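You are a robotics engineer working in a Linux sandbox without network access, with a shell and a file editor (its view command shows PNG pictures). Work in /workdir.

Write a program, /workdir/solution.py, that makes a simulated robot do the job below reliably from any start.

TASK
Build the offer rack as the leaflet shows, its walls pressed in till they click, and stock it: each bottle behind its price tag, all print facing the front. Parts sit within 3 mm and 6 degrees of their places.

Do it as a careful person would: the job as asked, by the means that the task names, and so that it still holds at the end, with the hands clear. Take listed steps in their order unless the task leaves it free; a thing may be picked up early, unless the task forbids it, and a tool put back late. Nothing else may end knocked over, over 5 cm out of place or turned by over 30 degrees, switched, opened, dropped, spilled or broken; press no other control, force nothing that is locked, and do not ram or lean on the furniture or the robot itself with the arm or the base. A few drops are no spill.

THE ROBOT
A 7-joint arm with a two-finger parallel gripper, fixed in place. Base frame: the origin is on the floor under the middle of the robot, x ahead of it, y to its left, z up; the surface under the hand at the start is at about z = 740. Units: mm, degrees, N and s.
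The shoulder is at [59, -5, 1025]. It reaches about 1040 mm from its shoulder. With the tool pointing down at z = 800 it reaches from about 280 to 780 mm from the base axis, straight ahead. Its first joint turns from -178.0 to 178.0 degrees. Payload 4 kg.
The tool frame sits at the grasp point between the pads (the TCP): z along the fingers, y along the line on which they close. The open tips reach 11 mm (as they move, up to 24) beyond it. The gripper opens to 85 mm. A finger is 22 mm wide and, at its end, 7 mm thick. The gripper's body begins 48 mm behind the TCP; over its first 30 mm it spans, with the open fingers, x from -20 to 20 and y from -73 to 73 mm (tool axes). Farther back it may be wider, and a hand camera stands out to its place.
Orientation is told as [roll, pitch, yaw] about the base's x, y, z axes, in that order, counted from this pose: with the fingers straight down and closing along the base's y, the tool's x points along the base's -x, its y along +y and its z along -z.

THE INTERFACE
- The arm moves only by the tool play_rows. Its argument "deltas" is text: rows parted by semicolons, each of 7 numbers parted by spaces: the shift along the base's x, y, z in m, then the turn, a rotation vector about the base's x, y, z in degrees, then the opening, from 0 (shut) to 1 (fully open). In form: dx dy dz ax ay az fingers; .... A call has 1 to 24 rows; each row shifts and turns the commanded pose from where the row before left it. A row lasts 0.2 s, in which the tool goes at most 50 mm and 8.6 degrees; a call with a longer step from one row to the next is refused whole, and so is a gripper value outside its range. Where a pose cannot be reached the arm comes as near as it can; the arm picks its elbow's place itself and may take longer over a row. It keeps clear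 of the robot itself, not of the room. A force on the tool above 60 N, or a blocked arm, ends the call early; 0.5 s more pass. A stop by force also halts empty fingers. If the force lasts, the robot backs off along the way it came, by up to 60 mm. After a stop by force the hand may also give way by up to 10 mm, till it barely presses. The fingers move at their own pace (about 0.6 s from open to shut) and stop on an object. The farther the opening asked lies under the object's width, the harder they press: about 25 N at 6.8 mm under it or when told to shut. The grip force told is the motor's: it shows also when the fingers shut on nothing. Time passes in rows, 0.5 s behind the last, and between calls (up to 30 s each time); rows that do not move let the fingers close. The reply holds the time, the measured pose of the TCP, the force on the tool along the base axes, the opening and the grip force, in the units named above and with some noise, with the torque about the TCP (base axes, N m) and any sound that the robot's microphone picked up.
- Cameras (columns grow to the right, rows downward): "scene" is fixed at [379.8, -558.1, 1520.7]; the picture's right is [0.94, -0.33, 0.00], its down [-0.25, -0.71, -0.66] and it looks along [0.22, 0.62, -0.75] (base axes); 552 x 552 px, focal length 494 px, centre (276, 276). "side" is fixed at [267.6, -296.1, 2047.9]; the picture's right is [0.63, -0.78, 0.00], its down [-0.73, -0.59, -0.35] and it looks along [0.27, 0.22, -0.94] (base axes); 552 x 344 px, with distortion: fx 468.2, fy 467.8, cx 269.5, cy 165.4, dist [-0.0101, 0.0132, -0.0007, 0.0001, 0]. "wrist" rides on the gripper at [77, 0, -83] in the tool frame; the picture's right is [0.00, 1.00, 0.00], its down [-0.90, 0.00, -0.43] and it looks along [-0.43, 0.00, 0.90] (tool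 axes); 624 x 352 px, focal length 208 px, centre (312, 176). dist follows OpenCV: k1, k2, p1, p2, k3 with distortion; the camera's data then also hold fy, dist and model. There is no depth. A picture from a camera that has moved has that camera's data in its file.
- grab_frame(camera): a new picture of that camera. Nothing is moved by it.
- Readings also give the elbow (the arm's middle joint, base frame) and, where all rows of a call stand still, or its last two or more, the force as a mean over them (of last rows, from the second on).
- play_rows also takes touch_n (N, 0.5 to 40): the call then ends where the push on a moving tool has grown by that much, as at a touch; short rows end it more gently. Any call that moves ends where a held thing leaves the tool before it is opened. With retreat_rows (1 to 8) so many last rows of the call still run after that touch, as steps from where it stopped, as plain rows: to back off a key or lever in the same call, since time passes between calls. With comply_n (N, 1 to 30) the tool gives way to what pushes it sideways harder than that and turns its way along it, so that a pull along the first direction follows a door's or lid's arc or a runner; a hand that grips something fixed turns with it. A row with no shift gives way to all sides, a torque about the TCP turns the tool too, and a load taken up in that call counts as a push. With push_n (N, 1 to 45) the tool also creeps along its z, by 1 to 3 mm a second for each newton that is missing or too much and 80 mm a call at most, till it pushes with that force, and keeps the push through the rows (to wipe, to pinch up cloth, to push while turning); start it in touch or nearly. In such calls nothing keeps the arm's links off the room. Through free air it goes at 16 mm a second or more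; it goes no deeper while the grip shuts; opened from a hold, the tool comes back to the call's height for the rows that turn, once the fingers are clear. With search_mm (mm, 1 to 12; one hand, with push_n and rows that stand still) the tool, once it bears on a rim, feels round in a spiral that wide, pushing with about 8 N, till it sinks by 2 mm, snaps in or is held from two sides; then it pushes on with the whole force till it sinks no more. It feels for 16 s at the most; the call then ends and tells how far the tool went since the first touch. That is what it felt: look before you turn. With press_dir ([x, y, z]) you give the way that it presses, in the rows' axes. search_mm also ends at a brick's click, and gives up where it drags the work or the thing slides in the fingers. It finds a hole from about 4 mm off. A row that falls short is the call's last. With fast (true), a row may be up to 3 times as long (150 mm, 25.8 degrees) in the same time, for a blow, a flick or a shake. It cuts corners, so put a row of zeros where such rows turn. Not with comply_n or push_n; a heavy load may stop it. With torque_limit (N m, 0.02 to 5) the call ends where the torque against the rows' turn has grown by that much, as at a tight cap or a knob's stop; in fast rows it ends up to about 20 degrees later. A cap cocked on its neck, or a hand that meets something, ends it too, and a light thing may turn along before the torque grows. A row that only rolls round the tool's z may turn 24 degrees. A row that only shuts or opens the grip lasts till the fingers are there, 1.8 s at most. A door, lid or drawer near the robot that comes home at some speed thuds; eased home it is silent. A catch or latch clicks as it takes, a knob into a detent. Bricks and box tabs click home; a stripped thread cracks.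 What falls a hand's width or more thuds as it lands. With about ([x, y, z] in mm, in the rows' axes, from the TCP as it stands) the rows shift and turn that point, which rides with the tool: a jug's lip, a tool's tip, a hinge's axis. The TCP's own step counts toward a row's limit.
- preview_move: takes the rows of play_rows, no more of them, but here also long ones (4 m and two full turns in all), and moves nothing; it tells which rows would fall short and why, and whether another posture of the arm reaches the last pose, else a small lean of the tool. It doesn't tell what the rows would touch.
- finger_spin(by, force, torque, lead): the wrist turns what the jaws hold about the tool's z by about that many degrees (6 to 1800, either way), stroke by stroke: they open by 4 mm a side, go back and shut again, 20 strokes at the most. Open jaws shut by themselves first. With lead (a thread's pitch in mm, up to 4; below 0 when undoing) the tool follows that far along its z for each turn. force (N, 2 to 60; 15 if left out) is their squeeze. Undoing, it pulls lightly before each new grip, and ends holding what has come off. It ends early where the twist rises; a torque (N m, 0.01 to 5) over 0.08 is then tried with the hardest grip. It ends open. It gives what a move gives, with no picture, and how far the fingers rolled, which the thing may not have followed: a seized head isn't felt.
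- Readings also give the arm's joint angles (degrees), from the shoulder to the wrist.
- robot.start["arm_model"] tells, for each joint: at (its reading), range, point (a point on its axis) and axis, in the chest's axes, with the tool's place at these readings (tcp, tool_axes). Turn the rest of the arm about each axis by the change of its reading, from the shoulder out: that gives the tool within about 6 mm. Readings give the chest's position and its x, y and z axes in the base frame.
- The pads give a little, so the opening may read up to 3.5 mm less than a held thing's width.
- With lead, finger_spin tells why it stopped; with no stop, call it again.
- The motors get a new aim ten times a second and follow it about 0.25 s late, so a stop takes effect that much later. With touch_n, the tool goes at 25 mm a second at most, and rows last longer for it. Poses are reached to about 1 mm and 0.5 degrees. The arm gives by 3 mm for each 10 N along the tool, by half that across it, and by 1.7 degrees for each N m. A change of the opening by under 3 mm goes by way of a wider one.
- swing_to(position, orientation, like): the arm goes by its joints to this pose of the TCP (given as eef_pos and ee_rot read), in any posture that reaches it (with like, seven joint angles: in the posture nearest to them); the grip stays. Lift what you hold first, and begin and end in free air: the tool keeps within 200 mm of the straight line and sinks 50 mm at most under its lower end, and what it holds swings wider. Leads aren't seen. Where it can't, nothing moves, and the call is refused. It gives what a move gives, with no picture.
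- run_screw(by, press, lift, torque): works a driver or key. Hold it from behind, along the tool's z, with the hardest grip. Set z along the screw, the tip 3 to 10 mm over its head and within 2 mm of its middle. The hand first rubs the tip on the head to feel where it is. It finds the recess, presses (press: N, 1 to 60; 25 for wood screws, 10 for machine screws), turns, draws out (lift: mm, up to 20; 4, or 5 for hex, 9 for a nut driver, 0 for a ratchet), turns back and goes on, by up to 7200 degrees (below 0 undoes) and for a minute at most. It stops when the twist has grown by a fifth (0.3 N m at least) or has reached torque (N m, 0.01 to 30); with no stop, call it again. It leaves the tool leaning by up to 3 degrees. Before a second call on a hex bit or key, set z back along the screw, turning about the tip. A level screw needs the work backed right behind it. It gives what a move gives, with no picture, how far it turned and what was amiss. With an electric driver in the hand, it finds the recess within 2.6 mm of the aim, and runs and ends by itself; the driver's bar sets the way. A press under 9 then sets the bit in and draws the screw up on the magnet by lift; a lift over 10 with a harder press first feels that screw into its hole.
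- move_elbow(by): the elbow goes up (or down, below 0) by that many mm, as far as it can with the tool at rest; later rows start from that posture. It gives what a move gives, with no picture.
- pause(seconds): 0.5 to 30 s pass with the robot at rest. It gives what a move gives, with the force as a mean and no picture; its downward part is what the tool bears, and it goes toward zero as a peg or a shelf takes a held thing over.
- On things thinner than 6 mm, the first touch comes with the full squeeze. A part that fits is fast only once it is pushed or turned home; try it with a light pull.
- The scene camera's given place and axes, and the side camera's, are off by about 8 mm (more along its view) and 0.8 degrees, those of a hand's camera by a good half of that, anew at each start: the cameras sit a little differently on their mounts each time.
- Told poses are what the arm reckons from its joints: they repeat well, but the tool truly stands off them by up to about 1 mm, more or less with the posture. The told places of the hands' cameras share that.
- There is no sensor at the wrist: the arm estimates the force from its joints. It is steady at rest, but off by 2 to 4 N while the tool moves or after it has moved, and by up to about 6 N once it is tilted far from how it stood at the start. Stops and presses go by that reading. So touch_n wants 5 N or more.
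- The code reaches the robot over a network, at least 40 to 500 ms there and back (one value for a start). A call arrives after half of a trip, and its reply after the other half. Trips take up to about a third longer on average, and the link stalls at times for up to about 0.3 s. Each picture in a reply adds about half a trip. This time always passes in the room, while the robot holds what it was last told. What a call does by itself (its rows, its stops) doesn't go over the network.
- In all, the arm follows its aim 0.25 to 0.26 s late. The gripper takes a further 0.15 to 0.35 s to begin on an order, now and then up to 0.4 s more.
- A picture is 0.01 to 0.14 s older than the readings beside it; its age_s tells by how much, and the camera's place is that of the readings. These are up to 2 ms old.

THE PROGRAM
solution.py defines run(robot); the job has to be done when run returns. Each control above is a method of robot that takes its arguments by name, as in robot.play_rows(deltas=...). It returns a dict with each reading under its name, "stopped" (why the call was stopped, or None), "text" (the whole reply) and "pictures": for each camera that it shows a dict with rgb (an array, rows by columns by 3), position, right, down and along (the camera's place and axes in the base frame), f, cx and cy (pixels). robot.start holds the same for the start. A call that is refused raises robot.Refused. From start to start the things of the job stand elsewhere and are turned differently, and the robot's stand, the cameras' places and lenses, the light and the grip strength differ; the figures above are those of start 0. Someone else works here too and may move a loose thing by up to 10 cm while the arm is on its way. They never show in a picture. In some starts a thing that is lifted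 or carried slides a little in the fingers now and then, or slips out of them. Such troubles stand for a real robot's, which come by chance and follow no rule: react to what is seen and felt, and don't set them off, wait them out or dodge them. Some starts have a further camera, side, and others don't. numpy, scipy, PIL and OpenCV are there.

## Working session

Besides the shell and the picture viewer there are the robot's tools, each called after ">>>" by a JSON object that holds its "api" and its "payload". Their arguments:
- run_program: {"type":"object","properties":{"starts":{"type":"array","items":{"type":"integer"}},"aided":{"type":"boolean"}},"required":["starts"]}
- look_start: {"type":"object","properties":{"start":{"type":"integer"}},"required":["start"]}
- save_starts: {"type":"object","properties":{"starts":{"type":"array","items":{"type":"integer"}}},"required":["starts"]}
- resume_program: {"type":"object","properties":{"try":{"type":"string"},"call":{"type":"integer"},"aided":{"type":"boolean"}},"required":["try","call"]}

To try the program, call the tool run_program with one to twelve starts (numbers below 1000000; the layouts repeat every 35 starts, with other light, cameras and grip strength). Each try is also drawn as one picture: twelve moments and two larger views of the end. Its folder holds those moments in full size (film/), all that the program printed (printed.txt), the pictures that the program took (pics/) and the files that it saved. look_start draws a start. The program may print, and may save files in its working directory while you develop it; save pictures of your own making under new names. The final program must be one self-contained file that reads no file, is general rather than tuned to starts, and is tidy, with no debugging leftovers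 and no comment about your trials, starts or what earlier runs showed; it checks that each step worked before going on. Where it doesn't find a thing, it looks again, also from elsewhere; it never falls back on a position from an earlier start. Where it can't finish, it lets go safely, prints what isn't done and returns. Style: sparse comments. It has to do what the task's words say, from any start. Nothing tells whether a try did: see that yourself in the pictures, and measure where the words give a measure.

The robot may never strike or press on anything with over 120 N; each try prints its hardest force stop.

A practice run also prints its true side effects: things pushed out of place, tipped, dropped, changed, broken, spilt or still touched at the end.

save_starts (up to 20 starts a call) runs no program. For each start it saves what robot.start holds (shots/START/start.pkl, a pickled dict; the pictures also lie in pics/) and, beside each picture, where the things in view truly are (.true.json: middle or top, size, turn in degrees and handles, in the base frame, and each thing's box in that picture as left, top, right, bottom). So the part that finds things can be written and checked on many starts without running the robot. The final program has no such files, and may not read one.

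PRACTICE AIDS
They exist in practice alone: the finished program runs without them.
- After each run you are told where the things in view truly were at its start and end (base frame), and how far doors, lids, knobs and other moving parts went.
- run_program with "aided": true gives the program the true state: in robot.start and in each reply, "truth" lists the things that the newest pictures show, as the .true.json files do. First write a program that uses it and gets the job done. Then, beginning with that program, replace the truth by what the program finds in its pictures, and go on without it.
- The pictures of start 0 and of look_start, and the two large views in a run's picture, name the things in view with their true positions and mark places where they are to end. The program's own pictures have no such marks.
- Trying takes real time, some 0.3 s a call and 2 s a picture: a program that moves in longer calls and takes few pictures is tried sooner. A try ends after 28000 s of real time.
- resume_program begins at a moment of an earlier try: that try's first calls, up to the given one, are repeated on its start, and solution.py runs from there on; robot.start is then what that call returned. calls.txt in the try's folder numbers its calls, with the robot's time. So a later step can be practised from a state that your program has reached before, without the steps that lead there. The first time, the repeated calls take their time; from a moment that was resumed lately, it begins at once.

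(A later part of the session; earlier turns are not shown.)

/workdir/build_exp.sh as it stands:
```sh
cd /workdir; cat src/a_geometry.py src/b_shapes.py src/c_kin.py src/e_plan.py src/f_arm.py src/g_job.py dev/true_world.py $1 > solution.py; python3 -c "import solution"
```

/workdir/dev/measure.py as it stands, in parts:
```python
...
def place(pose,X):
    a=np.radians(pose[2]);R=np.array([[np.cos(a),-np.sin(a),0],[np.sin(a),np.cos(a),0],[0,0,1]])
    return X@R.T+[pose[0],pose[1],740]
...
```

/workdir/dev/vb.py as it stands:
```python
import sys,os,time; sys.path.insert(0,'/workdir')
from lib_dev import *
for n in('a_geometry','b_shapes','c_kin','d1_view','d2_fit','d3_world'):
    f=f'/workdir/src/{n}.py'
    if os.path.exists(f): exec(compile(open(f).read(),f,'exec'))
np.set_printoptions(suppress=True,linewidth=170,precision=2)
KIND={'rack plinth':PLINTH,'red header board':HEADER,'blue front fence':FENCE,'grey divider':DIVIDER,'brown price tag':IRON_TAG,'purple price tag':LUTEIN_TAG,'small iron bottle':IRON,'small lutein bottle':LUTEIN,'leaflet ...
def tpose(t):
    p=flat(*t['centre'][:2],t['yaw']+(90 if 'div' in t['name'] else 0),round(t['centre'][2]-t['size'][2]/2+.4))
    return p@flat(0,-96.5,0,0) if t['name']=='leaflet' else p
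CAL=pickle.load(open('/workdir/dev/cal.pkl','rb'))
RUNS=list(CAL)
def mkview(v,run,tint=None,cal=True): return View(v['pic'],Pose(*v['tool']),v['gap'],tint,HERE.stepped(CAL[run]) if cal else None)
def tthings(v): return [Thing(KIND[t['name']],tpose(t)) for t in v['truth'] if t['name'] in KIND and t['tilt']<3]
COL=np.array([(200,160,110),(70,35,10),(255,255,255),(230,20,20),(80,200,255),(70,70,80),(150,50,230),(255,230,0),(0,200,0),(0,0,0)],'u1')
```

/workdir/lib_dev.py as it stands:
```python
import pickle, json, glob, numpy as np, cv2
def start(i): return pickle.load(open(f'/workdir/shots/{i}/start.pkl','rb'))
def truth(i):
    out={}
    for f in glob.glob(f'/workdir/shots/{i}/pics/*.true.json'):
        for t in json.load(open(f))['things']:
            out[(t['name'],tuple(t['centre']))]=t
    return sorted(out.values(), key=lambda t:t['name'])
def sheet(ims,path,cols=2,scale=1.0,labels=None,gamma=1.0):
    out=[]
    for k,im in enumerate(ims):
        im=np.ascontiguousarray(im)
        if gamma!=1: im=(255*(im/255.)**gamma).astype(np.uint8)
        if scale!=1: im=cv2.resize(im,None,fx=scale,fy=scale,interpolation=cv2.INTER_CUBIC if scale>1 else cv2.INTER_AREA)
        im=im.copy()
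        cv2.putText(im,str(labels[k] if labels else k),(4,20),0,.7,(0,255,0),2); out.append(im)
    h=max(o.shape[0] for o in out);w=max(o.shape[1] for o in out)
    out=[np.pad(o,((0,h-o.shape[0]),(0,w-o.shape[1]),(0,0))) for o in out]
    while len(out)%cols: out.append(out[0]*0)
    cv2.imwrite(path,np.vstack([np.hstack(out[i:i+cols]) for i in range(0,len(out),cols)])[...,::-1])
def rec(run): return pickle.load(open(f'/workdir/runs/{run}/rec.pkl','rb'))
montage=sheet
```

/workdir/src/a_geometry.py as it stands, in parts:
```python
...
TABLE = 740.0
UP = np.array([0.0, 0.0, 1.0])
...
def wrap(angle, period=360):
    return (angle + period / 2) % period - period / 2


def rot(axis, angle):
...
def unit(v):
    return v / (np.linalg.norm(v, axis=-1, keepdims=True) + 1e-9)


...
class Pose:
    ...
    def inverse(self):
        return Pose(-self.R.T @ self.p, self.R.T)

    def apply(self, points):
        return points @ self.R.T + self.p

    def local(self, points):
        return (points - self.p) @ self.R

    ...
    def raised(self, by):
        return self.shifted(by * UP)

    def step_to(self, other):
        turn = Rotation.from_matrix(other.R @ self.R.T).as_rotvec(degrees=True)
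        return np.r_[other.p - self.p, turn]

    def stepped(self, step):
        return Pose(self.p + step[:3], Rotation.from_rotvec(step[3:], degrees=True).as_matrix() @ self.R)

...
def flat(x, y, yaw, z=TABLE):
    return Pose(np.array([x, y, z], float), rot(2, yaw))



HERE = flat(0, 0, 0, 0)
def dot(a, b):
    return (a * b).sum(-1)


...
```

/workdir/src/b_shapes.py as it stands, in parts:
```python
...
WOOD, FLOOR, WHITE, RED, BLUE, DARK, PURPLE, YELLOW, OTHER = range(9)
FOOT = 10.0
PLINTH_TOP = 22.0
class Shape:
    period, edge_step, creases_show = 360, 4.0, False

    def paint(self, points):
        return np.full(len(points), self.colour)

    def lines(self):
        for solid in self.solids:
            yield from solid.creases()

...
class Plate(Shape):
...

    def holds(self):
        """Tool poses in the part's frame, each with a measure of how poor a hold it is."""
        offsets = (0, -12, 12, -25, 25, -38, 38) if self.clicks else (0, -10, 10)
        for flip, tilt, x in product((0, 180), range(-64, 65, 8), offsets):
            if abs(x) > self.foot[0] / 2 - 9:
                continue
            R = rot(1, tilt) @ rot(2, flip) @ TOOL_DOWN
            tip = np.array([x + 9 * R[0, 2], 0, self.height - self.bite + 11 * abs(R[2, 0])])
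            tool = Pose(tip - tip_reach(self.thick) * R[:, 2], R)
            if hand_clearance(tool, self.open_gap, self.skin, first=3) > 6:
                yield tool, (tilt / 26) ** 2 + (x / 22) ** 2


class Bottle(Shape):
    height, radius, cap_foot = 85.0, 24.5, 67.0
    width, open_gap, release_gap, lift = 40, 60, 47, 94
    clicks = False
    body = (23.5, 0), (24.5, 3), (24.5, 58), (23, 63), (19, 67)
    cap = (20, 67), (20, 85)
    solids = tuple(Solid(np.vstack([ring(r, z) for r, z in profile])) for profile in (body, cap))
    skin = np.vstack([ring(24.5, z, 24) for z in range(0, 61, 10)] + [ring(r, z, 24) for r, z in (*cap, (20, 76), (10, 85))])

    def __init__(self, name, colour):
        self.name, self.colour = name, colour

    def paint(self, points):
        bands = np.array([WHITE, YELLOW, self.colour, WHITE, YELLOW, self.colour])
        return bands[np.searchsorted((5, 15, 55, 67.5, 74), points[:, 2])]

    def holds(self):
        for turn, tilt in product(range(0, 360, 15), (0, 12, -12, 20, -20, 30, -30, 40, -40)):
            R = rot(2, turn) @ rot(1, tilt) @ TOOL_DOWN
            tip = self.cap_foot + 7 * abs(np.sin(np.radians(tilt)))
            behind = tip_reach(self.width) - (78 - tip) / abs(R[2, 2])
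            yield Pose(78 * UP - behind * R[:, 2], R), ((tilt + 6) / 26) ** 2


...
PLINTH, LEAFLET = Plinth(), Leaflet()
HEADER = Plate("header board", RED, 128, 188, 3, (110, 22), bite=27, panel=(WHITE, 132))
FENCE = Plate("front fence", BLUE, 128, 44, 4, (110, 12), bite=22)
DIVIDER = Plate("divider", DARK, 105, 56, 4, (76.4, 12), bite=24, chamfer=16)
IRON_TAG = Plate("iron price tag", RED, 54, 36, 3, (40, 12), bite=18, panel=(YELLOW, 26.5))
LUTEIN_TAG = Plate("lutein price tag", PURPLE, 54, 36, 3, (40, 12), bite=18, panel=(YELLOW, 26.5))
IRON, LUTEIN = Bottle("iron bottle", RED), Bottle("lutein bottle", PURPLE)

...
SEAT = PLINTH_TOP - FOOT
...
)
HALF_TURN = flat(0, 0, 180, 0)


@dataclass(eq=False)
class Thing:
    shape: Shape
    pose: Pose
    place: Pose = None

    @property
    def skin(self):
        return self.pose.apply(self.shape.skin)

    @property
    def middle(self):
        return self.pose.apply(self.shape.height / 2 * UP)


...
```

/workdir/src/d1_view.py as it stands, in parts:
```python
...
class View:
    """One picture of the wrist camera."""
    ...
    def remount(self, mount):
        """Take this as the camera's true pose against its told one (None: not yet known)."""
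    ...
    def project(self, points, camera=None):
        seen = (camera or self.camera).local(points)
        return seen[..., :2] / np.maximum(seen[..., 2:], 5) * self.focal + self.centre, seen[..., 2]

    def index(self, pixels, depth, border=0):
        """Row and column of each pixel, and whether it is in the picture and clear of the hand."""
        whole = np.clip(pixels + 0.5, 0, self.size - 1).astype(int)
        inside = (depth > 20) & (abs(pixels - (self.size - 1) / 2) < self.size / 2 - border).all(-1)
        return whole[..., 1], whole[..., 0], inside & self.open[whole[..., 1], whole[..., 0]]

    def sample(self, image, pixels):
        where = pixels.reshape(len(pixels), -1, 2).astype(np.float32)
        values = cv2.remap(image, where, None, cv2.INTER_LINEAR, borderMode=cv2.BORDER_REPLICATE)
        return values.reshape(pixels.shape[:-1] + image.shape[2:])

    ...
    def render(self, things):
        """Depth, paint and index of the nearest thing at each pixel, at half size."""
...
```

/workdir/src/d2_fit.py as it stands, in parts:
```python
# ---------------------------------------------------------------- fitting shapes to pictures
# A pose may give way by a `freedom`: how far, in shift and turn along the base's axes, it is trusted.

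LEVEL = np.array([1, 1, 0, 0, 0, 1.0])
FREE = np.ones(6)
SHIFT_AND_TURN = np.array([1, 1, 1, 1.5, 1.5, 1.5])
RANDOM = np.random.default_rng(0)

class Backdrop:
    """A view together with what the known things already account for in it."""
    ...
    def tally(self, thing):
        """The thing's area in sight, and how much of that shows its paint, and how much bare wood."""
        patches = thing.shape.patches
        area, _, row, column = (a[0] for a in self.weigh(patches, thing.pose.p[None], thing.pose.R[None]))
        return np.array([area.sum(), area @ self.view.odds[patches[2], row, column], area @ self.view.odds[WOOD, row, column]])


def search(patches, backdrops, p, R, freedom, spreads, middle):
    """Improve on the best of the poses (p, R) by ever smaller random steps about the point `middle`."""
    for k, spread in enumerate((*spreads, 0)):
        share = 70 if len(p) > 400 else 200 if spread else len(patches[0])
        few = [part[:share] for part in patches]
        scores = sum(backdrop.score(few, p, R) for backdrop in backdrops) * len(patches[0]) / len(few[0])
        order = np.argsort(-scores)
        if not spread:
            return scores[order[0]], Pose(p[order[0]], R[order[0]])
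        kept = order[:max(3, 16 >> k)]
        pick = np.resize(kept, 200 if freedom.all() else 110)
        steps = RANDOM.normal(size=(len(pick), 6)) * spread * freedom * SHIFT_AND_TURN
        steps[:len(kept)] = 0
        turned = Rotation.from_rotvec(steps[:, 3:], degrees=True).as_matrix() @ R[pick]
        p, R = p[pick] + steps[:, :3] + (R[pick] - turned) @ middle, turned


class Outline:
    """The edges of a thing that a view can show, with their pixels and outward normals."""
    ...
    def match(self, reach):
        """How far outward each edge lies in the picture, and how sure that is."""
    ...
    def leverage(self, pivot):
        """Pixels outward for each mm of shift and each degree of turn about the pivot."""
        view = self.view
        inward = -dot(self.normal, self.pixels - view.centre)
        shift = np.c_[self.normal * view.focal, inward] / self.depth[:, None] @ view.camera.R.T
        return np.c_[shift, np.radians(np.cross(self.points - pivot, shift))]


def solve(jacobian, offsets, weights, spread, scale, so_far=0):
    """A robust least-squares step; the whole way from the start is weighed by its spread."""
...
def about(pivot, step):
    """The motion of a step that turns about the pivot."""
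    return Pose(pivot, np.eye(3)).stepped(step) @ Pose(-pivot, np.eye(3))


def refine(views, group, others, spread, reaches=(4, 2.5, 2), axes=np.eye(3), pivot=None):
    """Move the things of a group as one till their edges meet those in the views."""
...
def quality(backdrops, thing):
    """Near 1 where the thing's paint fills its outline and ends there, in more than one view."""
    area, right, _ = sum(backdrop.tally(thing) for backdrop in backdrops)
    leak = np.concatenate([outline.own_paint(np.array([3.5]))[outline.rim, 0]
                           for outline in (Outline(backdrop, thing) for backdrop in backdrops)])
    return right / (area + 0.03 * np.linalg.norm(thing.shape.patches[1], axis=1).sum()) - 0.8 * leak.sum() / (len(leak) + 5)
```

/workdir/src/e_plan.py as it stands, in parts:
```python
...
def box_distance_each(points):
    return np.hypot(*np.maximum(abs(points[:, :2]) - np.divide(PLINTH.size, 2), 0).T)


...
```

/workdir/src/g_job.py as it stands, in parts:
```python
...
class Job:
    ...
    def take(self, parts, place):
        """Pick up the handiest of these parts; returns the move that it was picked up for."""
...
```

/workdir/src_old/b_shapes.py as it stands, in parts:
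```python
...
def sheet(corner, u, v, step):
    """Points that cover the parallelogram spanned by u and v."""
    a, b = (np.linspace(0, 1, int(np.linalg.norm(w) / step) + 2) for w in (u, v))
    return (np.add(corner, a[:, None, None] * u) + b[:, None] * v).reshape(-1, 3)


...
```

View /tmp/a.png

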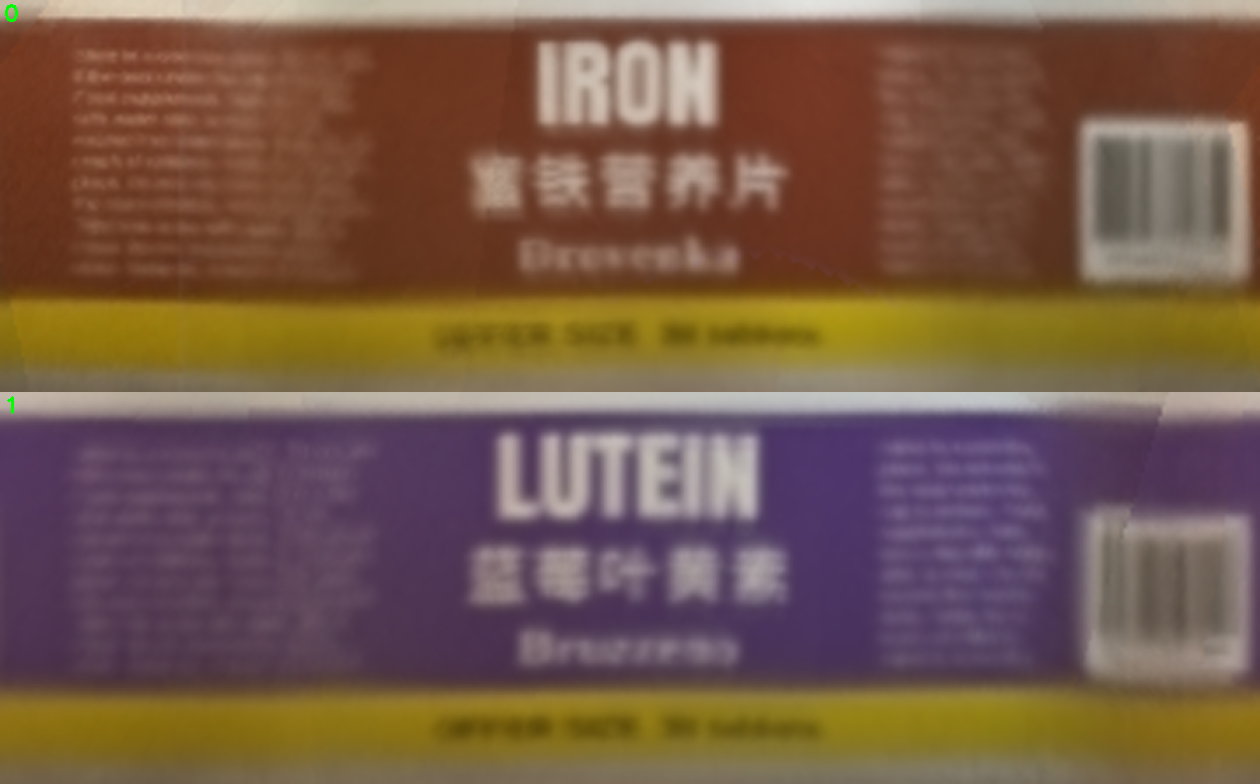

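```bash
cd /workdir && python - <<'EOF'
s=open('src/b_shapes.py').read()
s=s.replace('''    def __init__(self, name, colour):
        self.name, self.colour = name, colour

    def paint''','''    def __init__(self, name, colour, title):
        self.name, self.colour = name, colour
        # The label's light print: from and to which angle and height, and how light.
        self.blocks = ((-title, title, 40, 52, 0.9), (-46, 46, 28, 36, 0.6), (-32, 32, 19, 24, 0.5),
                       (-160, -75, 19, 51, 0.2), (71, 119, 19, 51, 0.2), (129, 176, 17, 41, 1.0))

    def rests(self):
        lying = Pose(np.array([0, self.height / 2, self.radius]), rot(0, 90))
        return HERE, lying, Pose(self.height * UP, rot(0, 180))

    def paint''')
s=s.replace('Bottle("iron bottle", RED), Bottle("lutein bottle", PURPLE)','Bottle("iron bottle", RED, 26), Bottle("lutein bottle", PURPLE, 38)')
s=s.replace('''    def holds(self):
        """Tool poses''','''    def rests(self):
        tilt = 90 + np.degrees(np.arctan2((self.foot[1] - self.thick) / 2, self.height - FOOT))
        lying = Pose(np.array([0, self.height / 2, self.foot[1] / 2 + 1]), rot(0, tilt))
        return (HERE, lying, lying @ HALF_TURN)[:3 if self.panel else 2]

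    def holds(self):
        """Tool poses''')
s=s.replace('''    def lines(self):
        for solid''','''    def rests(self):
        """The ways in which it can stand or lie on a level surface."""
        return HERE,

    def lines(self):
        for solid''')
s=s.replace('''    @property
    def middle(self):''','''    @property
    def upright(self):
        return self.pose.R[2, 2] > 0.9995

    @property
    def middle(self):''')
open('src/b_shapes.py','w').write(s)
s=open('src/d2_fit.py').read()
s=s.replace('def search(patches, backdrops, p, R, freedom, spreads, middle):\n    """Improve on the best of the poses (p, R) by ever smaller random steps about the point `middle`."""\n',
'def search(patches, backdrops, poses, freedom, spreads, middle, axes=np.eye(3)):\n    """Improve on the best of the poses by ever smaller random steps about their point `middle`."""\n    p, R = poses.p.reshape(-1, 3), poses.R.reshape(-1, 3, 3)\n')
s=s.replace("* spread * freedom * SHIFT_AND_TURN\n","* spread * freedom * SHIFT_AND_TURN @ np.kron(np.eye(2), axes.T)\n")
s+='''

def stacked(poses):
    return Pose(np.vstack([pose.p for pose in poses]), np.vstack([pose.R.reshape(-1, 3, 3) for pose in poses]))


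def read_label(backdrops, bottle):
    """Turn the bottle's pose to agree with its label; returns how well the print fitted."""
    angles, heights = np.arange(-179, 180, 2.0), np.arange(17.5, 54, 1.5)[:, None]
    outward = rot(2, angles - 90)[:, :, 0]
    points = bottle.pose.apply(Bottle.radius * outward + heights[..., None] * UP)
    model = sum(light * np.clip((b - a) / 4 + 0.5 - abs(angles - (a + b) / 2) / 2, 0, 1) * (low <= heights) * (heights <= high)
                for a, b, low, high, light in bottle.shape.blocks)
    model = gaussian_filter1d(model, 1.2, axis=1, mode="wrap")
    turned = np.array([np.roll(model, k, 1).ravel() for k in range(-90, 90)])
    agree, model_spread, seen_spread = np.zeros(180), np.full(180, 0.5), 0.05
    for backdrop in backdrops:
        view = backdrop.view
        pixels, depth = view.project(points)
        row, column, clear = view.index(pixels, depth, 2)
        nearest = cv2.erode(backdrop.depth, np.ones((3, 3)))[row // 2, column // 2]
        facing = dot(outward @ bottle.pose.R.T, unit(view.camera.p - points))
        weight = (clear * (nearest > depth - 3) * np.maximum(facing - 0.15, 0) * np.minimum(200 / depth, 1.3) ** 2).ravel()
        if weight.sum() > 10:
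            red, green, blue = view.sample(view.channels, pixels).reshape(-1, 3).T + 5
            pale = green / (red if bottle.shape.colour == RED else blue)
            pale -= pale @ weight / weight.sum()
            agree += turned @ (weight * pale)
            model_spread += turned ** 2 @ weight - (turned @ weight) ** 2 / weight.sum()
            seen_spread += pale ** 2 @ weight
    fit = agree / np.sqrt(model_spread * seen_spread)
    k = fit.argmax()
    before, at, after = fit.take([k - 1, k, k + 1], mode="wrap")
    if at > LABEL_READ:
        bottle.pose = bottle.pose @ flat(0, 0, 2 * (k - 90) + (before - after) / (before - 2 * at + after), 0)
    return at
'''
s=s.replace("RANDOM = np","LABEL_READ = 0.55\nRANDOM = np")
open('src/d2_fit.py','w').write(s)
EOF
cat > src/d3_world.py <<'EOF'


# ---------------------------------------------------------------- what stands where

CELL = 6.0
GROUND = np.dstack([*np.mgrid[200:1250:CELL, -650:900:CELL], np.full((175, 259), TABLE)])
STOCK = ((HEADER, 1), (LUTEIN, 2), (IRON, 2), (FENCE, 1), (DIVIDER, 3), (LUTEIN_TAG, 1), (IRON_TAG, 1))
SURE, LIKELY = 0.55, 0.38


def table_top(views):
    """Which cells of the ground show wood, and which lie within the table's outline."""
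    wood = np.zeros(GROUND.shape[:2])
    for view in views:
        row, column, clear = view.index(*view.project(GROUND))
        wood += clear * view.odds[WOOD, row, column]
    wood = cv2.morphologyEx(np.uint8(wood > 0.8), cv2.MORPH_OPEN, np.ones((3, 3)))
    _, pieces, stats, _ = cv2.connectedComponentsWithStats(wood)
    outline = cv2.convexHull(cv2.findNonZero(np.uint8(pieces == 1 + stats[1:, cv2.CC_STAT_AREA].argmax())))
    return wood > 0, cv2.fillConvexPoly(np.zeros_like(wood), outline, 1) > 0


def sightings(shape, backdrops, table, limit):
    """Points over the table where several views show the shape's colour and nothing known has it."""
    heights = np.array([5, 17, 30, 45, 62, 82, 104.0])
    points = GROUND[table] + heights[:, None, None] * UP
    votes, seen = np.zeros((2, *points.shape[:2]))
    for backdrop in backdrops:
        view = backdrop.view
        known = cv2.dilate(np.uint8(backdrop.paint == shape.colour), np.ones((3, 3)))
        colour = view.odds[shape.colour] * (1 - cv2.resize(known, view.size, interpolation=cv2.INTER_NEAREST))
        pixels, depth = view.project(points)
        row, column, clear = view.index(pixels, depth)
        clear &= (backdrop.depth[row // 2, column // 2] > depth - 8) & (known[row // 2, column // 2] == 0)
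        votes += clear * cv2.dilate(colour, np.ones((5, 5)))[row, column]
        seen += clear
    votes /= seen + 0.6
    best, level = np.zeros((2, *table.shape))
    best[table], level[table] = votes.max(0), heights[votes.argmax(0)]
    best = (best > 0.45) * (best + cv2.GaussianBlur(best, (0, 0), shape.radius / CELL / 3))
    while best.any() and limit:
        cell = np.unravel_index(best.argmax(), best.shape)
        yield GROUND[cell] + level[cell] * UP
        best[np.linalg.norm(GROUND - GROUND[cell], axis=2) < 0.9 * shape.radius + 8] = 0
        limit -= 1


def scatter(shape, point, rest=None, number=500):
    """Random poses that put a patch of the shape's colour at the point, or over it if it is to rest so."""
    points, _, paints = shape.patches
    if rest:
        R = rot(2, RANDOM.uniform(0, 360, number)) @ rest.R
    else:
        R = Rotation.from_quat(RANDOM.normal(size=(number, 4))).as_matrix()
    p = point - np.einsum("nij,nj->ni", R, RANDOM.choice(points[paints == shape.colour], number))
    if rest:
        p[:, 2] = rest.p[2]
    return Pose(p, R)


def clutter(views, things, table):
    """The height to which each cell is taken by something unknown."""
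    backdrops = [Backdrop(view, things) for view in views]
    known = cKDTree(np.vstack([thing.skin for thing in things]))
    maps = []
    for backdrop in backdrops:
        odds = backdrop.view.odds[:, ::2, ::2]
        free = np.where(backdrop.paint < 0, odds[WOOD] + odds[FLOOR], np.take_along_axis(odds, backdrop.paint[None], 0)[0])
        rim = cv2.morphologyEx(np.uint8(backdrop.paint + 1), cv2.MORPH_GRADIENT, np.ones((3, 3))) > 0
        maps.append((cv2.erode(free, np.ones((2, 2))), rim))
    height = np.zeros(table.shape)
    for z in range(4, 290, 12):
        cells = cv2.dilate(np.uint8(height >= z - 24), np.ones((3, 3))).astype(bool) & table if z > 24 else table
        points = GROUND[cells] + z * UP
        taken, seen = np.zeros((2, len(points)))
        for backdrop, (free, rim) in zip(backdrops, maps):
            pixels, depth = backdrop.view.project(points)
            row, column, clear = backdrop.view.index(pixels, depth)
            at = row // 2, column // 2
            clear &= (backdrop.depth[at] > depth + 5) & ~rim[at]
            taken += clear * (1 - free[at])
            seen += clear
        taken = taken > 0.62 * seen + 0.6
        taken[taken] = known.query(points[taken], distance_upper_bound=11)[0] > 11
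        height[cells] = np.where(taken, z + 8, height[cells])
    return height


class World:
    def __init__(self):
        self.things, self.plinth = [], None
        self.tint = self.mount = None
        self.clutter = np.zeros((1, 3))
        self.room = np.zeros(GROUND.shape[:2])

    @property
    def seated(self):
        return [thing for thing in self.things if thing.place]

    def part_at(self, place):
        return next((thing for thing in self.seated if np.linalg.norm(thing.place.p - place.p) < 8), None)

    def others(self, *skip):
        return [thing for thing in self.things if thing not in skip]

    def obstacles(self, *skip):
        return np.vstack([self.clutter] + [thing.skin for thing in self.others(*skip)])

    def bare_table(self, margin):
        """Points of the table that lie this far from its edge and from anything unknown."""
        return GROUND[::2, ::2][self.room[::2, ::2] > margin][:, :2]

    def move_rack(self, pose):
        motion = pose @ self.plinth.pose.inverse()
        for thing in (self.plinth, *self.seated):
            thing.pose = motion @ thing.pose

    def view(self, picture, tool, gap):
        view = View(picture, tool, gap, self.tint, self.mount)
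        self.tint = view.tint
        return view

    # ------------------------------------------------------------ finding

    def supports(self, point):
        """The levels on which something seen at this point may rest."""
        levels = [TABLE]
        for thing in self.things:
            if thing is self.plinth and box_distance_each(thing.pose.local(point[None]))[0] < 15:
                levels += [TABLE + PLINTH_TOP]
            elif isinstance(thing.shape, Bottle) and thing.upright and np.hypot(*(thing.pose.p - point)[:2]) < 70:
                levels += [thing.pose.p[2] + Bottle.height]
        return levels

    def find(self, shape, views, table, number=1, guesses=()):
        """Add this many things of a shape, as far as the views show them; returns how many were found."""
        middle = shape.height / 2 * UP
        for found in range(number):
            backdrops = [Backdrop(view, self.things) for view in views]
            points = list(sightings(shape, backdrops, table, 7))
            starts = [*guesses]
            for point in points:
                rests = [rest.raised(level) for rest, level in product(shape.rests(), self.supports(point))]
                starts += [scatter(shape, point, rest) for rest in rests]
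            sure, thing = self.best_of(shape, backdrops, starts, LEVEL, middle)
            if sure < SURE and len(shape.rests()) > 1:
                starts = [scatter(shape, point, None, 3000) for point in points] + ([thing.pose] if thing else [])
                sure_free, free = self.best_of(shape, backdrops, starts, FREE, middle)
                if sure_free > sure + 0.05:
                    sure, thing = sure_free, free
            if sure < LIKELY:
                return found
            self.things.append(thing)
        return number

    def best_of(self, shape, backdrops, starts, freedom, middle):
        scale = max(shape.radius / 60, 0.6) * np.array([1, 1, 1, 0, 0, 0]) + (0, 0, 0, 1, 1, 1)
        rough = [search(shape.patches, backdrops, start, freedom * scale, (7, 4), middle) for start in starts]
        rough.sort(key=lambda option: -option[0])
        best = (0, None)
        for score, pose in rough[:8]:
            if score > 0.3 * rough[0][0]:
                spreads = (5, 4, 3, 2, 1.2) if freedom.all() else (3, 1.5)
                thing = Thing(shape, search(shape.patches, backdrops, pose, freedom * scale, spreads, middle)[1])
                refine([backdrop.view for backdrop in backdrops], [thing], self.things, 4 * freedom * scale)
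                sure = quality(backdrops, thing)
                if thing.skin[:, 2].min() > TABLE - 6 and sure * score > best[0] * (best[1] and best[2] or 0):
                    best = (sure, thing, score)
        return best[:2]
EOF
```

```text
(no output)
```

```bash
cd /workdir && python - <<'EOF'
s=open('src/d3_world.py').read()
i=s.index('    def find(self, shape')
s=s[:i]+'''    def find(self, shape, views, table, guesses=(), levels=None):
        """The likeliest further thing of this shape in the views, or None."""
        backdrops = [Backdrop(view, self.things) for view in views]
        points = list(sightings(shape, backdrops, table, 8))
        starts = [scatter(shape, point, rest.raised(level))
                  for point in points for rest, level in product(shape.rests(), levels or self.supports(point))]
        sure, thing = self.best_fit(shape, backdrops, [*guesses, *starts], LEVEL)
        if sure < SURE and not levels:
            starts = [scatter(shape, point, None, 3000) for point in points] + ([thing.pose] if thing else [])
            sure_askew, askew = self.best_fit(shape, backdrops, starts, FREE)
            if sure_askew > sure + 0.05:
                sure, thing = sure_askew, askew
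        self.note(shape, sure, thing)
        return thing if sure > LIKELY else None

    def note(self, *a):
        pass

    def best_fit(self, shape, backdrops, starts, freedom):
        freedom = freedom * np.repeat([max(shape.radius / 60, 0.6), 1], 3)
        middle, views = shape.height / 2 * UP, [backdrop.view for backdrop in backdrops]
        rough = [search(shape.patches, backdrops, start, freedom, (7, 4), middle) for start in starts]
        rough.sort(key=lambda option: -option[0])
        fits = [(0, None)]
        for score, pose in rough[:8]:
            if score > 0.3 * rough[0][0]:
                spreads = (6, 4, 3, 2, 1.2) if freedom.all() else (3, 1.5)
                thing = Thing(shape, search(shape.patches, backdrops, pose, freedom, spreads, middle)[1])
                refine(views, [thing], self.things, 4 * freedom)
                if thing.skin[:, 2].min() > TABLE - 6:
                    fits.append((quality(backdrops, thing), thing))
        return max(fits, key=lambda fit: fit[0])

    def find_plinth(self, views, table):
        """Its outline gives the place, and its pockets tell the front."""
        plinth = self.find(PLINTH, views, table, levels=[TABLE])
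        if plinth is None:
            return None
        ways = [Thing(PLINTH, plinth.pose @ flat(0, 0, turn, 0)) for turn in (0, 90, 180, 270)]
        for way in ways:
            refine(views, [way], self.things, 4 * LEVEL)
        backdrops = [Backdrop(view, self.things) for view in views]
        return max(ways, key=lambda way: pocket_contrast(backdrops, way))

    def find_rack(self, views, table, seated):
        """A rack that has its header is found by that."""
        if not seated:
            plinth = self.find_plinth(views, table)
            return [plinth] if plinth else []
        header = self.find(HEADER, views, table, [seated[0].pose], [TABLE + SEAT])
        if header is None or not header.upright:
            return []
        pose = header.pose @ seated[0].place.inverse()
        motion = pose @ self.plinth.pose.inverse()
        rack = [self.plinth, *seated]
        for thing in rack:
            thing.pose = motion @ thing.pose
        refine(views, rack, self.things, 4 * LEVEL)
        return [thing for thing in rack if thing.clicks or self.still_there(views, thing, rack)]

    def still_there(self, views, thing, around):
        backdrops = [Backdrop(view, [other for other in around if other is not thing]) for view in views]
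        area, right, _ = sum(backdrop.tally(thing) for backdrop in backdrops)
        return right > 0.3 * (area - 300)

    def find_all(self, views):
        """Find everything anew; returns the shapes of which one is missing."""
        before, seated, self.things = self.things, self.seated, []
        wood, table = table_top(views)
        for _ in range(2):
            guesses = [thing.pose for thing in before if thing.shape is LEAFLET]
            self.things += filter(None, [self.find(LEAFLET, views, table, guesses, [TABLE])])
        rack = self.find_rack(views, table, seated)
        if not rack:
            self.things = before
            return [PLINTH]
        self.plinth = rack[0]
        self.things += rack
        if self.mount is None:
            self.calibrate(views)
        missing = []
        for shape, number in STOCK:
            guesses = [thing.pose for thing in before if thing.shape is shape and thing not in rack]
            for _ in range(number - sum(thing.shape is shape for thing in rack)):
                thing = self.find(shape, views, table, guesses)
                if thing:
                    self.things.append(thing)
                else:
                    missing.append(shape)
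        for thing in self.others(*rack):
            refine(views, [thing], self.others(thing), 3 * thing.freedom)
            if isinstance(thing.shape, Bottle):
                read_label([Backdrop(view, self.others(thing)) for view in views], thing)
        height = clutter(views, self.things, table)
        self.clutter = np.vstack([GROUND[0, :1], *(GROUND[height > z] + (z + 4) * UP for z in range(4, 290, 12))])
        self.room = CELL * cv2.distanceTransform(np.uint8(table & (height == 0)), cv2.DIST_L2, 5)
        return missing

    def calibrate(self, views):
        """Solve for the camera's seat on its mount together with the plinth's pose."""
        mount, plinth = np.zeros(6), self.plinth
        if self.mount:
            mount = HERE.step_to(self.mount)
        for reach in (6, 4, 3, 2, 2):
            rows = []
            for view in views:
                outline = Outline(Backdrop(view, self.others(plinth)), plinth)
                if len(outline.points):
                    by_camera = -outline.leverage(view.camera.p) @ np.kron(np.eye(2), view.camera.R)
                    rows.append(np.c_[by_camera, outline.leverage(plinth.middle), np.transpose(outline.match(reach))])
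            rows = np.vstack(rows)
            spread = np.r_[3, 3, 6, 0.5, 0.5, 0.5, 10 * LEVEL]
            step = solve(rows[:, :12], rows[:, 12], rows[:, 13], spread, reach / 4, np.r_[mount, np.zeros(6)])
            mount += step[:6]
            self.mount = HERE.stepped(mount)
            self.move_rack(about(plinth.middle, step[6:]) @ plinth.pose)
            for view in views:
                view.remount(self.mount)
'''
open('src/d3_world.py','w').write(s)
s=open('src/d2_fit.py').read()
s=s.replace('''def stacked(poses):
    return Pose(np.vstack([pose.p for pose in poses]), np.vstack([pose.R.reshape(-1, 3, 3) for pose in poses]))
''','''def pocket_contrast(backdrops, plinth):
    """How closely the plinth's darker patches agree with its pockets."""
    top = sheet((-71, -81, PLINTH_TOP), (142, 0, 0), (0, 162, 0), 2.5)
    pocket = np.any([(abs(top[:, :2] - (x, y)) < (w / 2, d / 2)).all(1) for x, y, w, d in PLINTH.pockets], 0)
    total = 0
    for backdrop in backdrops:
        view = backdrop.view
        pixels, depth = view.project(plinth.pose.apply(top))
        row, column, clear = view.index(pixels, depth)
        clear &= view.odds[[WHITE, DARK]][:, row, column].sum(0) > 0.5
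        if min(clear[pocket].mean(), clear[~pocket].mean()) > 0.3:
            total -= clear.mean() * np.corrcoef(view.channels[row, column, 1][clear], pocket[clear])[0, 1]
    return total
''')
s=s.replace('''LEVEL = np.array([1, 1, 0, 0, 0, 1.0])
FREE = np.ones(6)
''','')
s=s.replace("# A pose may give way by a `freedom`: how far, in shift and turn along the base's axes, it is trusted.\n","")
open('src/d2_fit.py','w').write(s)
s=open('src/b_shapes.py').read()
s=s.replace('''HALF_TURN = flat(0, 0, 180, 0)
''','''HALF_TURN = flat(0, 0, 180, 0)

# The shifts and turns, along the base's axes, in which a pose may be unknown.
LEVEL, FREE = np.array([1, 1, 0, 0, 0, 1.0]), np.ones(6)
''')
s=s.replace('''    @property
    def middle(self):''','''    @property
    def freedom(self):
        return LEVEL if self.upright else FREE

    @property
    def middle(self):''')
s=s.replace("period, edge_step, creases_show = 360, 4.0, False","period, edge_step, creases_show, clicks = 360, 4.0, False, False").replace("    clicks = False\n","")
open('src/b_shapes.py','w').write(s)
s=open('src/d3_world.py').read()
s=s.replace("return [thing for thing in rack if thing.clicks or self.still_there(views, thing, rack)]","return [self.plinth] + [thing for thing in seated if thing.shape.clicks or self.still_there(views, thing, rack)]")
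open('src/d3_world.py','w').write(s)
s=open('dev/vb.py').read()
s=s.replace("'c_kin','d1_view'","'c_kin','e_plan','d1_view'")
s+='''
def wview(w,v): return w.view(v['pic'],Pose(*v['tool']),v['gap'])
def alltruth(vs):
    out={}
    for v in vs:
        for t in v['truth']:
            if t['name'] in KIND and not any(k[0]==t['name'] and np.hypot(k[1]-t['centre'][0],k[2]-t['centre'][1])<15 for k in out): out[(t['name'],*t['centre'][:2])]=t
    return list(out.values())
def overlay(V,things,extra=None):
    d,p,o=V.render(things);im=(255*(V.rgb/255)**.6).astype('u1');o2=np.kron(o,np.ones((2,2),'i1'))
    im[cv2.morphologyEx((o2+1).astype('u1'),cv2.MORPH_GRADIENT,np.ones((2,2)))>0]=(0,255,0)
    if extra is not None:
        u,z=V.project(extra);r,c,ok=V.index(u,z);im[r[ok],c[ok]]=(255,0,255)
    return im
def compare(w,T):
    out=[]
    for t in T:
        s=KIND[t['name']];c=[x for x in w.things if x.shape is s]
        x=min(c,key=lambda x:np.linalg.norm(x.middle-t['centre']),default=None)
        if x is None: out.append(f"{t['name']} NONE");continue
        if s is LEAFLET: e=np.linalg.norm(x.pose.p-tpose(t).p)
        else: e=np.linalg.norm(x.middle-t['centre'])
        tilt=np.degrees(np.arccos(np.clip(x.pose.R[2,2],-1,1)));dy=wrap(x.pose.yaw-tpose(t).yaw,s.period if t['tilt']<5 else 180)
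        if e>3.5 or abs(dy)>4 or abs(tilt-t['tilt'])>4: out.append(f"{t['name']} e{e:.0f} yaw{dy:.0f} tilt{tilt:.0f}/{t['tilt']}")
    return out
'''
open('dev/vb.py','w').write(s)
EOF
cat > dev/v9.py <<'EOF'
from vb import *
ims=[]
for run in RUNS[int(sys.argv[1])::2]:
    R=rec(run);w=World();Q=[];w.note=lambda s,q,t:Q.append(f"{s.name[:3]}{q:.2f}");t0=time.time()
    Vs=[wview(w,R[k]) for k in (1,0,2,3,4,5)];miss=w.find_all(Vs)
    print(run,f'{time.time()-t0:.1f}s',[s.name for s in miss],HERE.step_to(w.mount)-CAL[run],' '.join(Q),compare(w,alltruth(R[:6])),len(w.clutter),flush=True)
    ims+=[overlay(Vs[k],w.things,w.clutter) for k in (0,4)]
montage(ims[:12],f'/tmp/a{sys.argv[1]}.png',3,.9)
EOF
cd dev && export OMP_NUM_THREADS=1 && (python v9.py 0 > /tmp/o0 2>&1 & python v9.py 1 > /tmp/o1 2>&1; wait; cat /tmp/o0 /tmp/o1)
```

```text
010_start101 39.3s [] [-0.71 -0.22 -0.35  0.13 -0.1  -0.24] lea0.87 lea0.56 pli0.43 hea0.71 lut0.76 lut0.70 iro0.69 iro0.65 fro0.62 div0.80 div0.74 div0.77 lut0.63 iro0.74 ['rack plinth e754 yaw-105 tilt0/0', 'brown price tag e4 yaw0 tilt5/0', 'small iron bottle e2 yaw164 tilt0/0', 'small lutein bottle e1 yaw45 tilt0/0', 'grey divider e4 yaw0 tilt1/0', 'grey divider e4 yaw1 tilt2/0', 'red header board e4 yaw1 tilt0/0'] 13609
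010_start103 37.2s [] [ 0.15  0.24  0.44  0.07 -0.   -0.02] lea0.84 lea0.68 pli0.94 hea0.80 lut0.76 lut0.70 iro0.71 iro0.69 fro0.66 div0.81 div0.81 div0.48 lut0.74 iro0.74 ['brown price tag e351 yaw162 tilt67/0', 'small lutein bottle e2 yaw-140 tilt0/0', 'small lutein bottle e2 yaw78 tilt0/0', 'grey divider e94 yaw3 tilt1/0'] 10659
010_start105 30.9s [] [-0.31 -0.02 -0.17  0.    0.03 -0.03] lea0.81 lea0.38 pli0.91 hea0.71 lut0.76 lut0.75 iro0.74 iro0.72 fro0.73 div0.81 div0.79 div0.69 lut0.71 iro0.67 ['brown price tag e277 yaw-98 tilt127/0', 'small lutein bottle e1 yaw70 tilt0/0', 'small lutein bottle e1 yaw143 tilt0/0'] 7336
010_start107 32.6s [] [ 0.39  0.46  0.47  0.06 -0.02 -0.01] lea0.82 lea0.63 pli0.91 hea0.69 lut0.75 lut0.71 iro0.70 iro0.69 fro0.66 div0.72 div0.70 div0.83 lut0.63 iro0.70 ['brown price tag e439 yaw153 tilt70/0', 'small lutein bottle e3 yaw-99 tilt0/0', 'small lutein bottle e2 yaw104 tilt0/0', 'grey divider e5 yaw3 tilt0/0'] 11949
010_start109 27.0s [] [-0.22 -0.58 -0.05 -0.06  0.03 -0.01] lea0.82 lea0.68 pli0.87 hea0.75 lut0.78 lut0.77 iro0.72 iro0.70 fro0.86 div0.79 div0.60 div0.81 lut0.72 iro0.74 ['small iron bottle e2 yaw-43 tilt0/0', 'small lutein bottle e2 yaw-130 tilt0/0', 'small lutein bottle e1 yaw165 tilt0/0', 'grey divider e109 yaw24 tilt0/0'] 10904
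010_start111 29.3s [] [ 1.88 -0.85  0.81 -0.37  0.17  0.19] lea0.80 lea0.34 pli0.80 hea0.65 lut0.69 lut0.64 iro0.62 iro0.60 fro0.76 div0.68 div0.67 div0.71 lut0.71 iro0.71 ['rack plinth e5 yaw-1 tilt0/0', 'brown price tag e442 yaw130 tilt48/0', 'small iron bottle e4 yaw70 tilt0/0', 'small iron bottle e1 yaw75 tilt0/0', 'small lutein bottle e2 yaw-58 tilt0/0', 'small lutein bottle e2 yaw54 tilt0/0', 'grey divider e5 yaw-1 tilt0/0', 'blue front fence e5 yaw1 tilt0/0'] 13856
009_start0 25.6s [] [-1.07 -0.24  0.12 -0.04  0.11  0.03] lea0.80 lea0.35 pli0.94 hea0.69 lut0.73 lut0.72 iro0.71 iro0.69 fro0.68 div0.83 div0.79 div0.72 lut0.71 iro0.61 ['brown price tag e280 yaw85 tilt0/0', 'small iron bottle e4 yaw-0 tilt0/0', 'small lutein bottle e3 yaw-8 tilt0/0', 'small lutein bottle e3 yaw-166 tilt0/0', 'leaflet e4 yaw-0 tilt0/0'] 7103
009_start24 37.9s [] [ 0.75  0.77  0.    0.08 -0.1  -0.04] lea0.78 lea0.65 pli0.89 hea0.76 lut0.77 lut0.74 iro0.72 iro0.71 fro0.79 div0.70 div0.80 div0.87 lut0.71 iro0.69 ['brown price tag e281 yaw96 tilt53/0', 'small lutein bottle e3 yaw135 tilt0/0', 'small lutein bottle e2 yaw103 tilt0/0', 'grey divider e4 yaw-0 tilt179/0'] 10399
010_start102 38.7s [] [-0.44  0.49  0.49  0.07  0.05 -0.02] lea0.87 lea0.63 pli0.96 hea0.74 lut0.75 lut0.75 iro0.72 iro0.72 fro0.69 div0.80 div0.84 div0.77 lut0.74 iro0.70 ['brown price tag e362 yaw137 tilt64/0', 'small iron bottle e1 yaw-65 tilt0/0', 'small lutein bottle e2 yaw55 tilt0/0'] 10510
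010_start104 42.0s [] [-1.76  3.83  1.71 -0.   -0.27  0.27] lea0.83 lea0.69 pli0.77 hea0.60 lut0.62 lut0.59 iro0.59 iro0.55 fro0.67 div0.72 div0.73 div0.45 lut0.73 iro0.64 ['rack plinth e6 yaw-0 tilt0/0', 'brown price tag e396 yaw164 tilt67/0', 'small iron bottle e4 yaw37 tilt0/0', 'small iron bottle e6 yaw21 tilt0/0', 'purple price tag e5 yaw-0 tilt0/0', 'small lutein bottle e4 yaw83 tilt0/0', 'small lutein bottle e6 yaw86 tilt0/0', 'grey divider e80 yaw-27 tilt0/0', 'grey divider e7 yaw0 tilt0/0', 'grey divider e7 yaw-1 tilt0/0', 'blue front fence e5 yaw-0 tilt0/0', 'red header board e7 yaw1 tilt3/0', 'leaflet e7 yaw-0 tilt0/0'] 11571
010_start106 36.6s [] [ 0.21 -0.41 -0.18 -0.01 -0.02  0.05] lea0.85 lea0.72 pli0.90 hea0.66 lut0.78 lut0.68 iro0.70 iro0.70 fro0.78 div0.81 div0.86 div0.52 lut0.71 iro0.71 ['brown price tag e445 yaw-36 tilt118/0', 'purple price tag e1 yaw-180 tilt0/0', 'small lutein bottle e1 yaw-163 tilt0/0', 'small lutein bottle e1 yaw99 tilt0/0', 'grey divider e109 yaw41 tilt0/0'] 11865
010_start108 36.0s [] [-0.61  0.01  0.32 -0.    0.07 -0.02] lea0.73 lea0.63 pli0.89 hea0.71 lut0.73 lut0.73 iro0.72 iro0.69 fro0.87 div0.81 div0.79 div0.82 lut0.74 iro0.67 ['small iron bottle e1 yaw88 tilt0/0', 'small lutein bottle e2 yaw114 tilt0/0'] 12389
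010_start110 31.2s [] [-0.03 -0.07  0.84  0.09 -0.03 -0.01] lea0.90 lea0.46 pli0.93 hea0.81 lut0.76 lut0.66 iro0.70 iro0.69 fro0.60 div0.74 div0.74 div0.70 lut0.81 iro0.72 ['brown price tag e351 yaw-156 tilt59/0', 'small iron bottle e2 yaw-105 tilt0/0', 'small lutein bottle e3 yaw-41 tilt0/0'] 8232
010_start112 36.3s [] [-0.18 -1.35  0.3  -0.1  -0.03  0.  ] lea0.87 lea0.62 pli0.93 hea0.69 lut0.78 lut0.72 iro0.70 iro0.67 fro0.79 div0.86 div0.84 div0.43 lut0.70 iro0.67 ['brown price tag e378 yaw-36 tilt118/0', 'small lutein bottle e2 yaw8 tilt0/0', 'small lutein bottle e2 yaw104 tilt0/0', 'grey divider e176 yaw-1 tilt0/0'] 8400
009_start19 30.6s [] [-4.34  0.87  5.47  0.11  0.1   0.1 ] lea0.80 lea0.52 pli0.65 hea0.67 lut0.70 lut0.65 iro0.64 iro0.63 fro0.74 div0.56 div0.78 div0.72 lut0.67 iro0.69 ['rack plinth e696 yaw168 tilt0/0', 'brown price tag e344 yaw133 tilt57/0', 'small iron bottle e2 yaw-121 tilt0/0', 'small iron bottle e6 yaw-95 tilt0/0', 'small lutein bottle e4 yaw71 tilt0/0', 'small lutein bottle e2 yaw26 tilt0/0', 'grey divider e188 yaw-29 tilt0/0', 'leaflet e4 yaw0 tilt0/0'] 10390
```

View /tmp/a0.png

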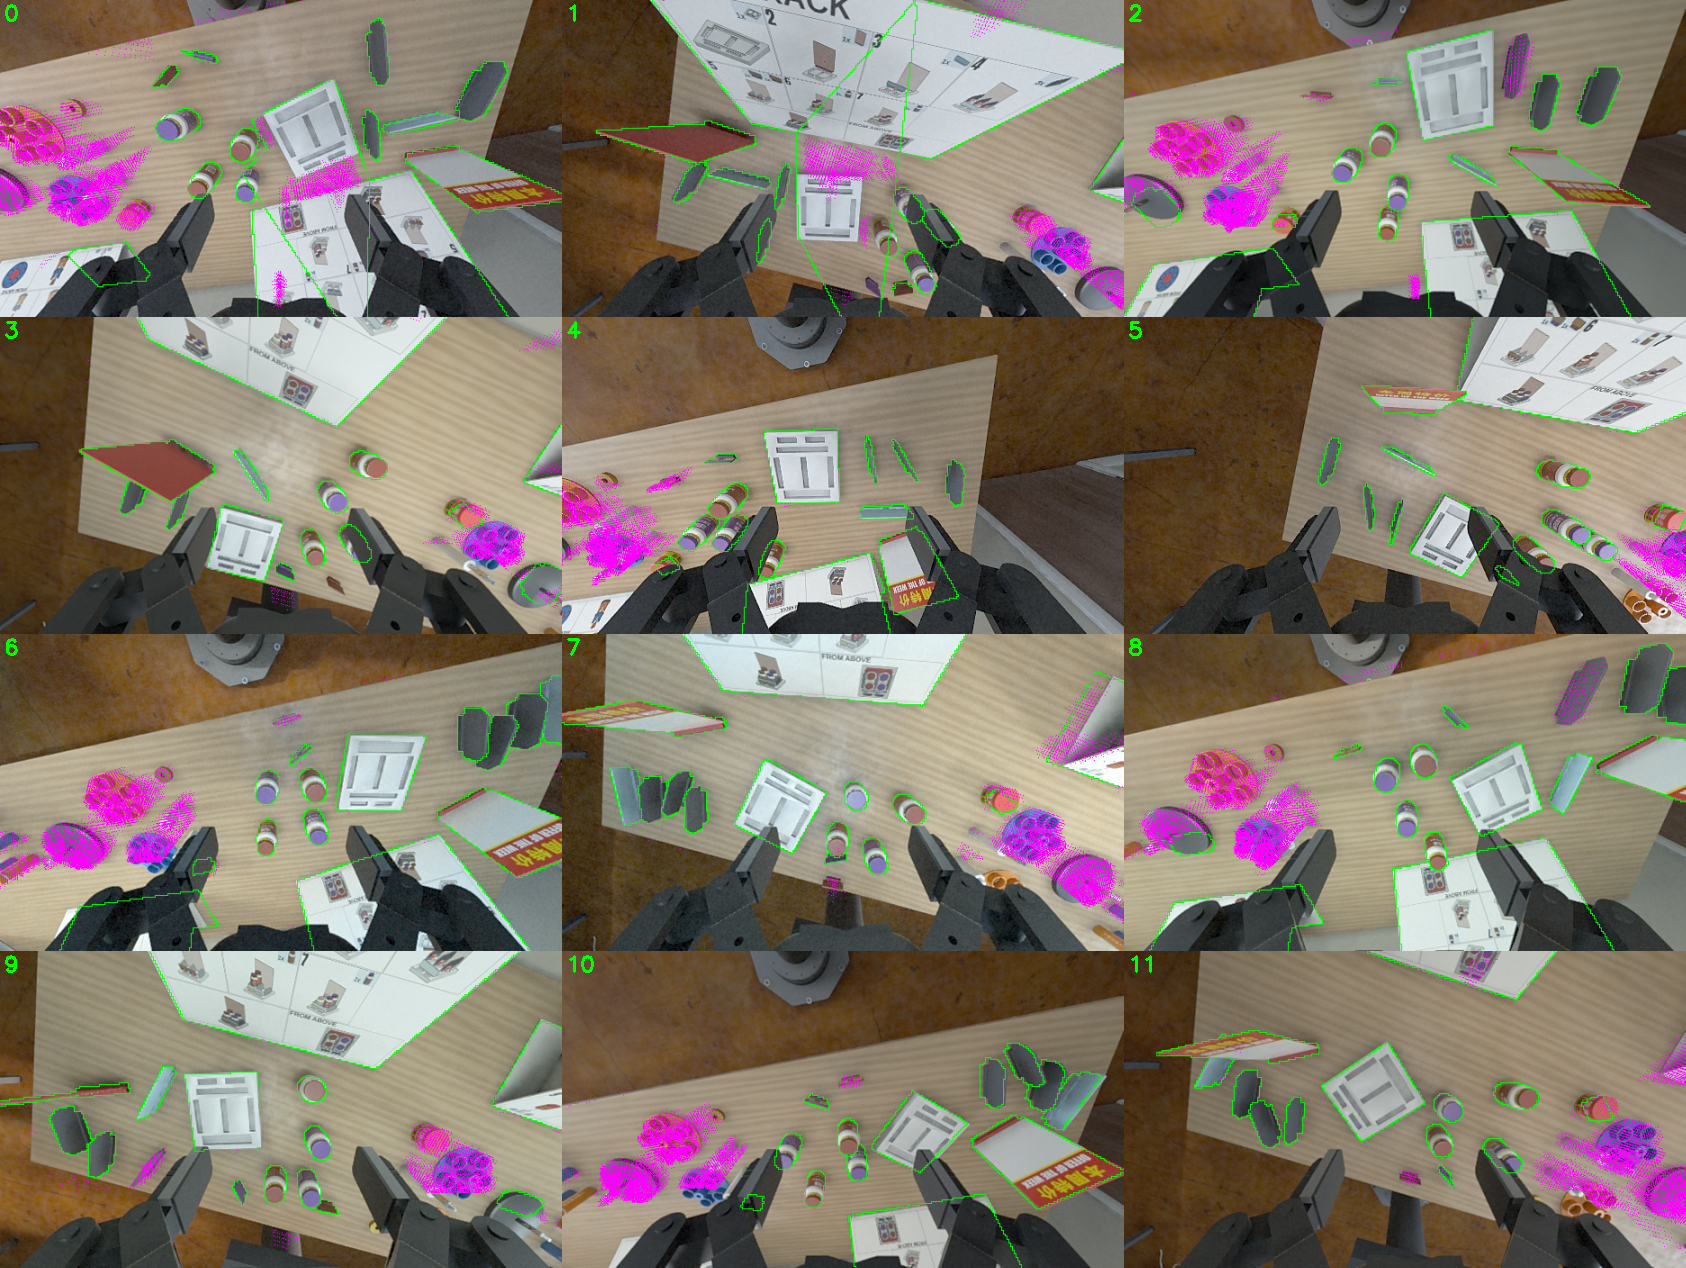

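```bash
cd /workdir/dev && cat > p1.py <<'EOF'
from vb import *
import cProfile,pstats
R=rec('010_start103');w=World();Vs=[wview(w,R[k]) for k in (1,0,2,3,4,5)]
cProfile.run('w.find_all(Vs)','/tmp/prof');pstats.Stats('/tmp/prof').sort_stats('cumtime').print_stats(22)
EOF
OMP_NUM_THREADS=1 python p1.py | grep -v '^$' | cut -c1-130 | tail -23
```

```text
   ncalls  tottime  percall  cumtime  percall filename:lineno(function)
        1    0.000    0.000   35.723   35.723 {built-in method builtins.exec}
        1    0.000    0.000   35.722   35.722 <string>:1(<module>)
        1    0.001    0.001   35.722   35.722 /workdir/src/d3_world.py:200(find_all)
       14    0.009    0.001   34.885    2.492 /workdir/src/d3_world.py:135(find)
       17    0.007    0.000   33.114    1.948 /workdir/src/d3_world.py:153(best_fit)
      378    0.168    0.000   30.030    0.079 /workdir/src/d2_fit.py:42(search)
     2773    0.034    0.000   29.945    0.011 {built-in method builtins.sum}
     8379    0.022    0.000   29.659    0.004 /workdir/src/d2_fit.py:48(<genexpr>)
     7182    2.207    0.000   29.637    0.004 /workdir/src/d2_fit.py:29(score)
     7674   12.656    0.002   27.340    0.004 /workdir/src/d2_fit.py:17(weigh)
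    16490    5.017    0.000   12.492    0.001 /workdir/src/d1_view.py:100(index)
    73590    5.281    0.000    5.281    0.000 {method 'reduce' of 'numpy.ufunc' objects}
    17432    0.022    0.000    4.821    0.000 {method 'all' of 'numpy.ndarray' objects}
      112    0.035    0.000    3.230    0.029 /workdir/src/d2_fit.py:135(refine)
    15637    3.177    0.000    3.177    0.000 {built-in method numpy._core._multiarray_umath.c_einsum}
    21423    0.019    0.000    2.117    0.000 {method 'clip' of 'numpy.ndarray' objects}
     2538    0.443    0.000    1.725    0.001 /workdir/src/d2_fit.py:63(__init__)
```

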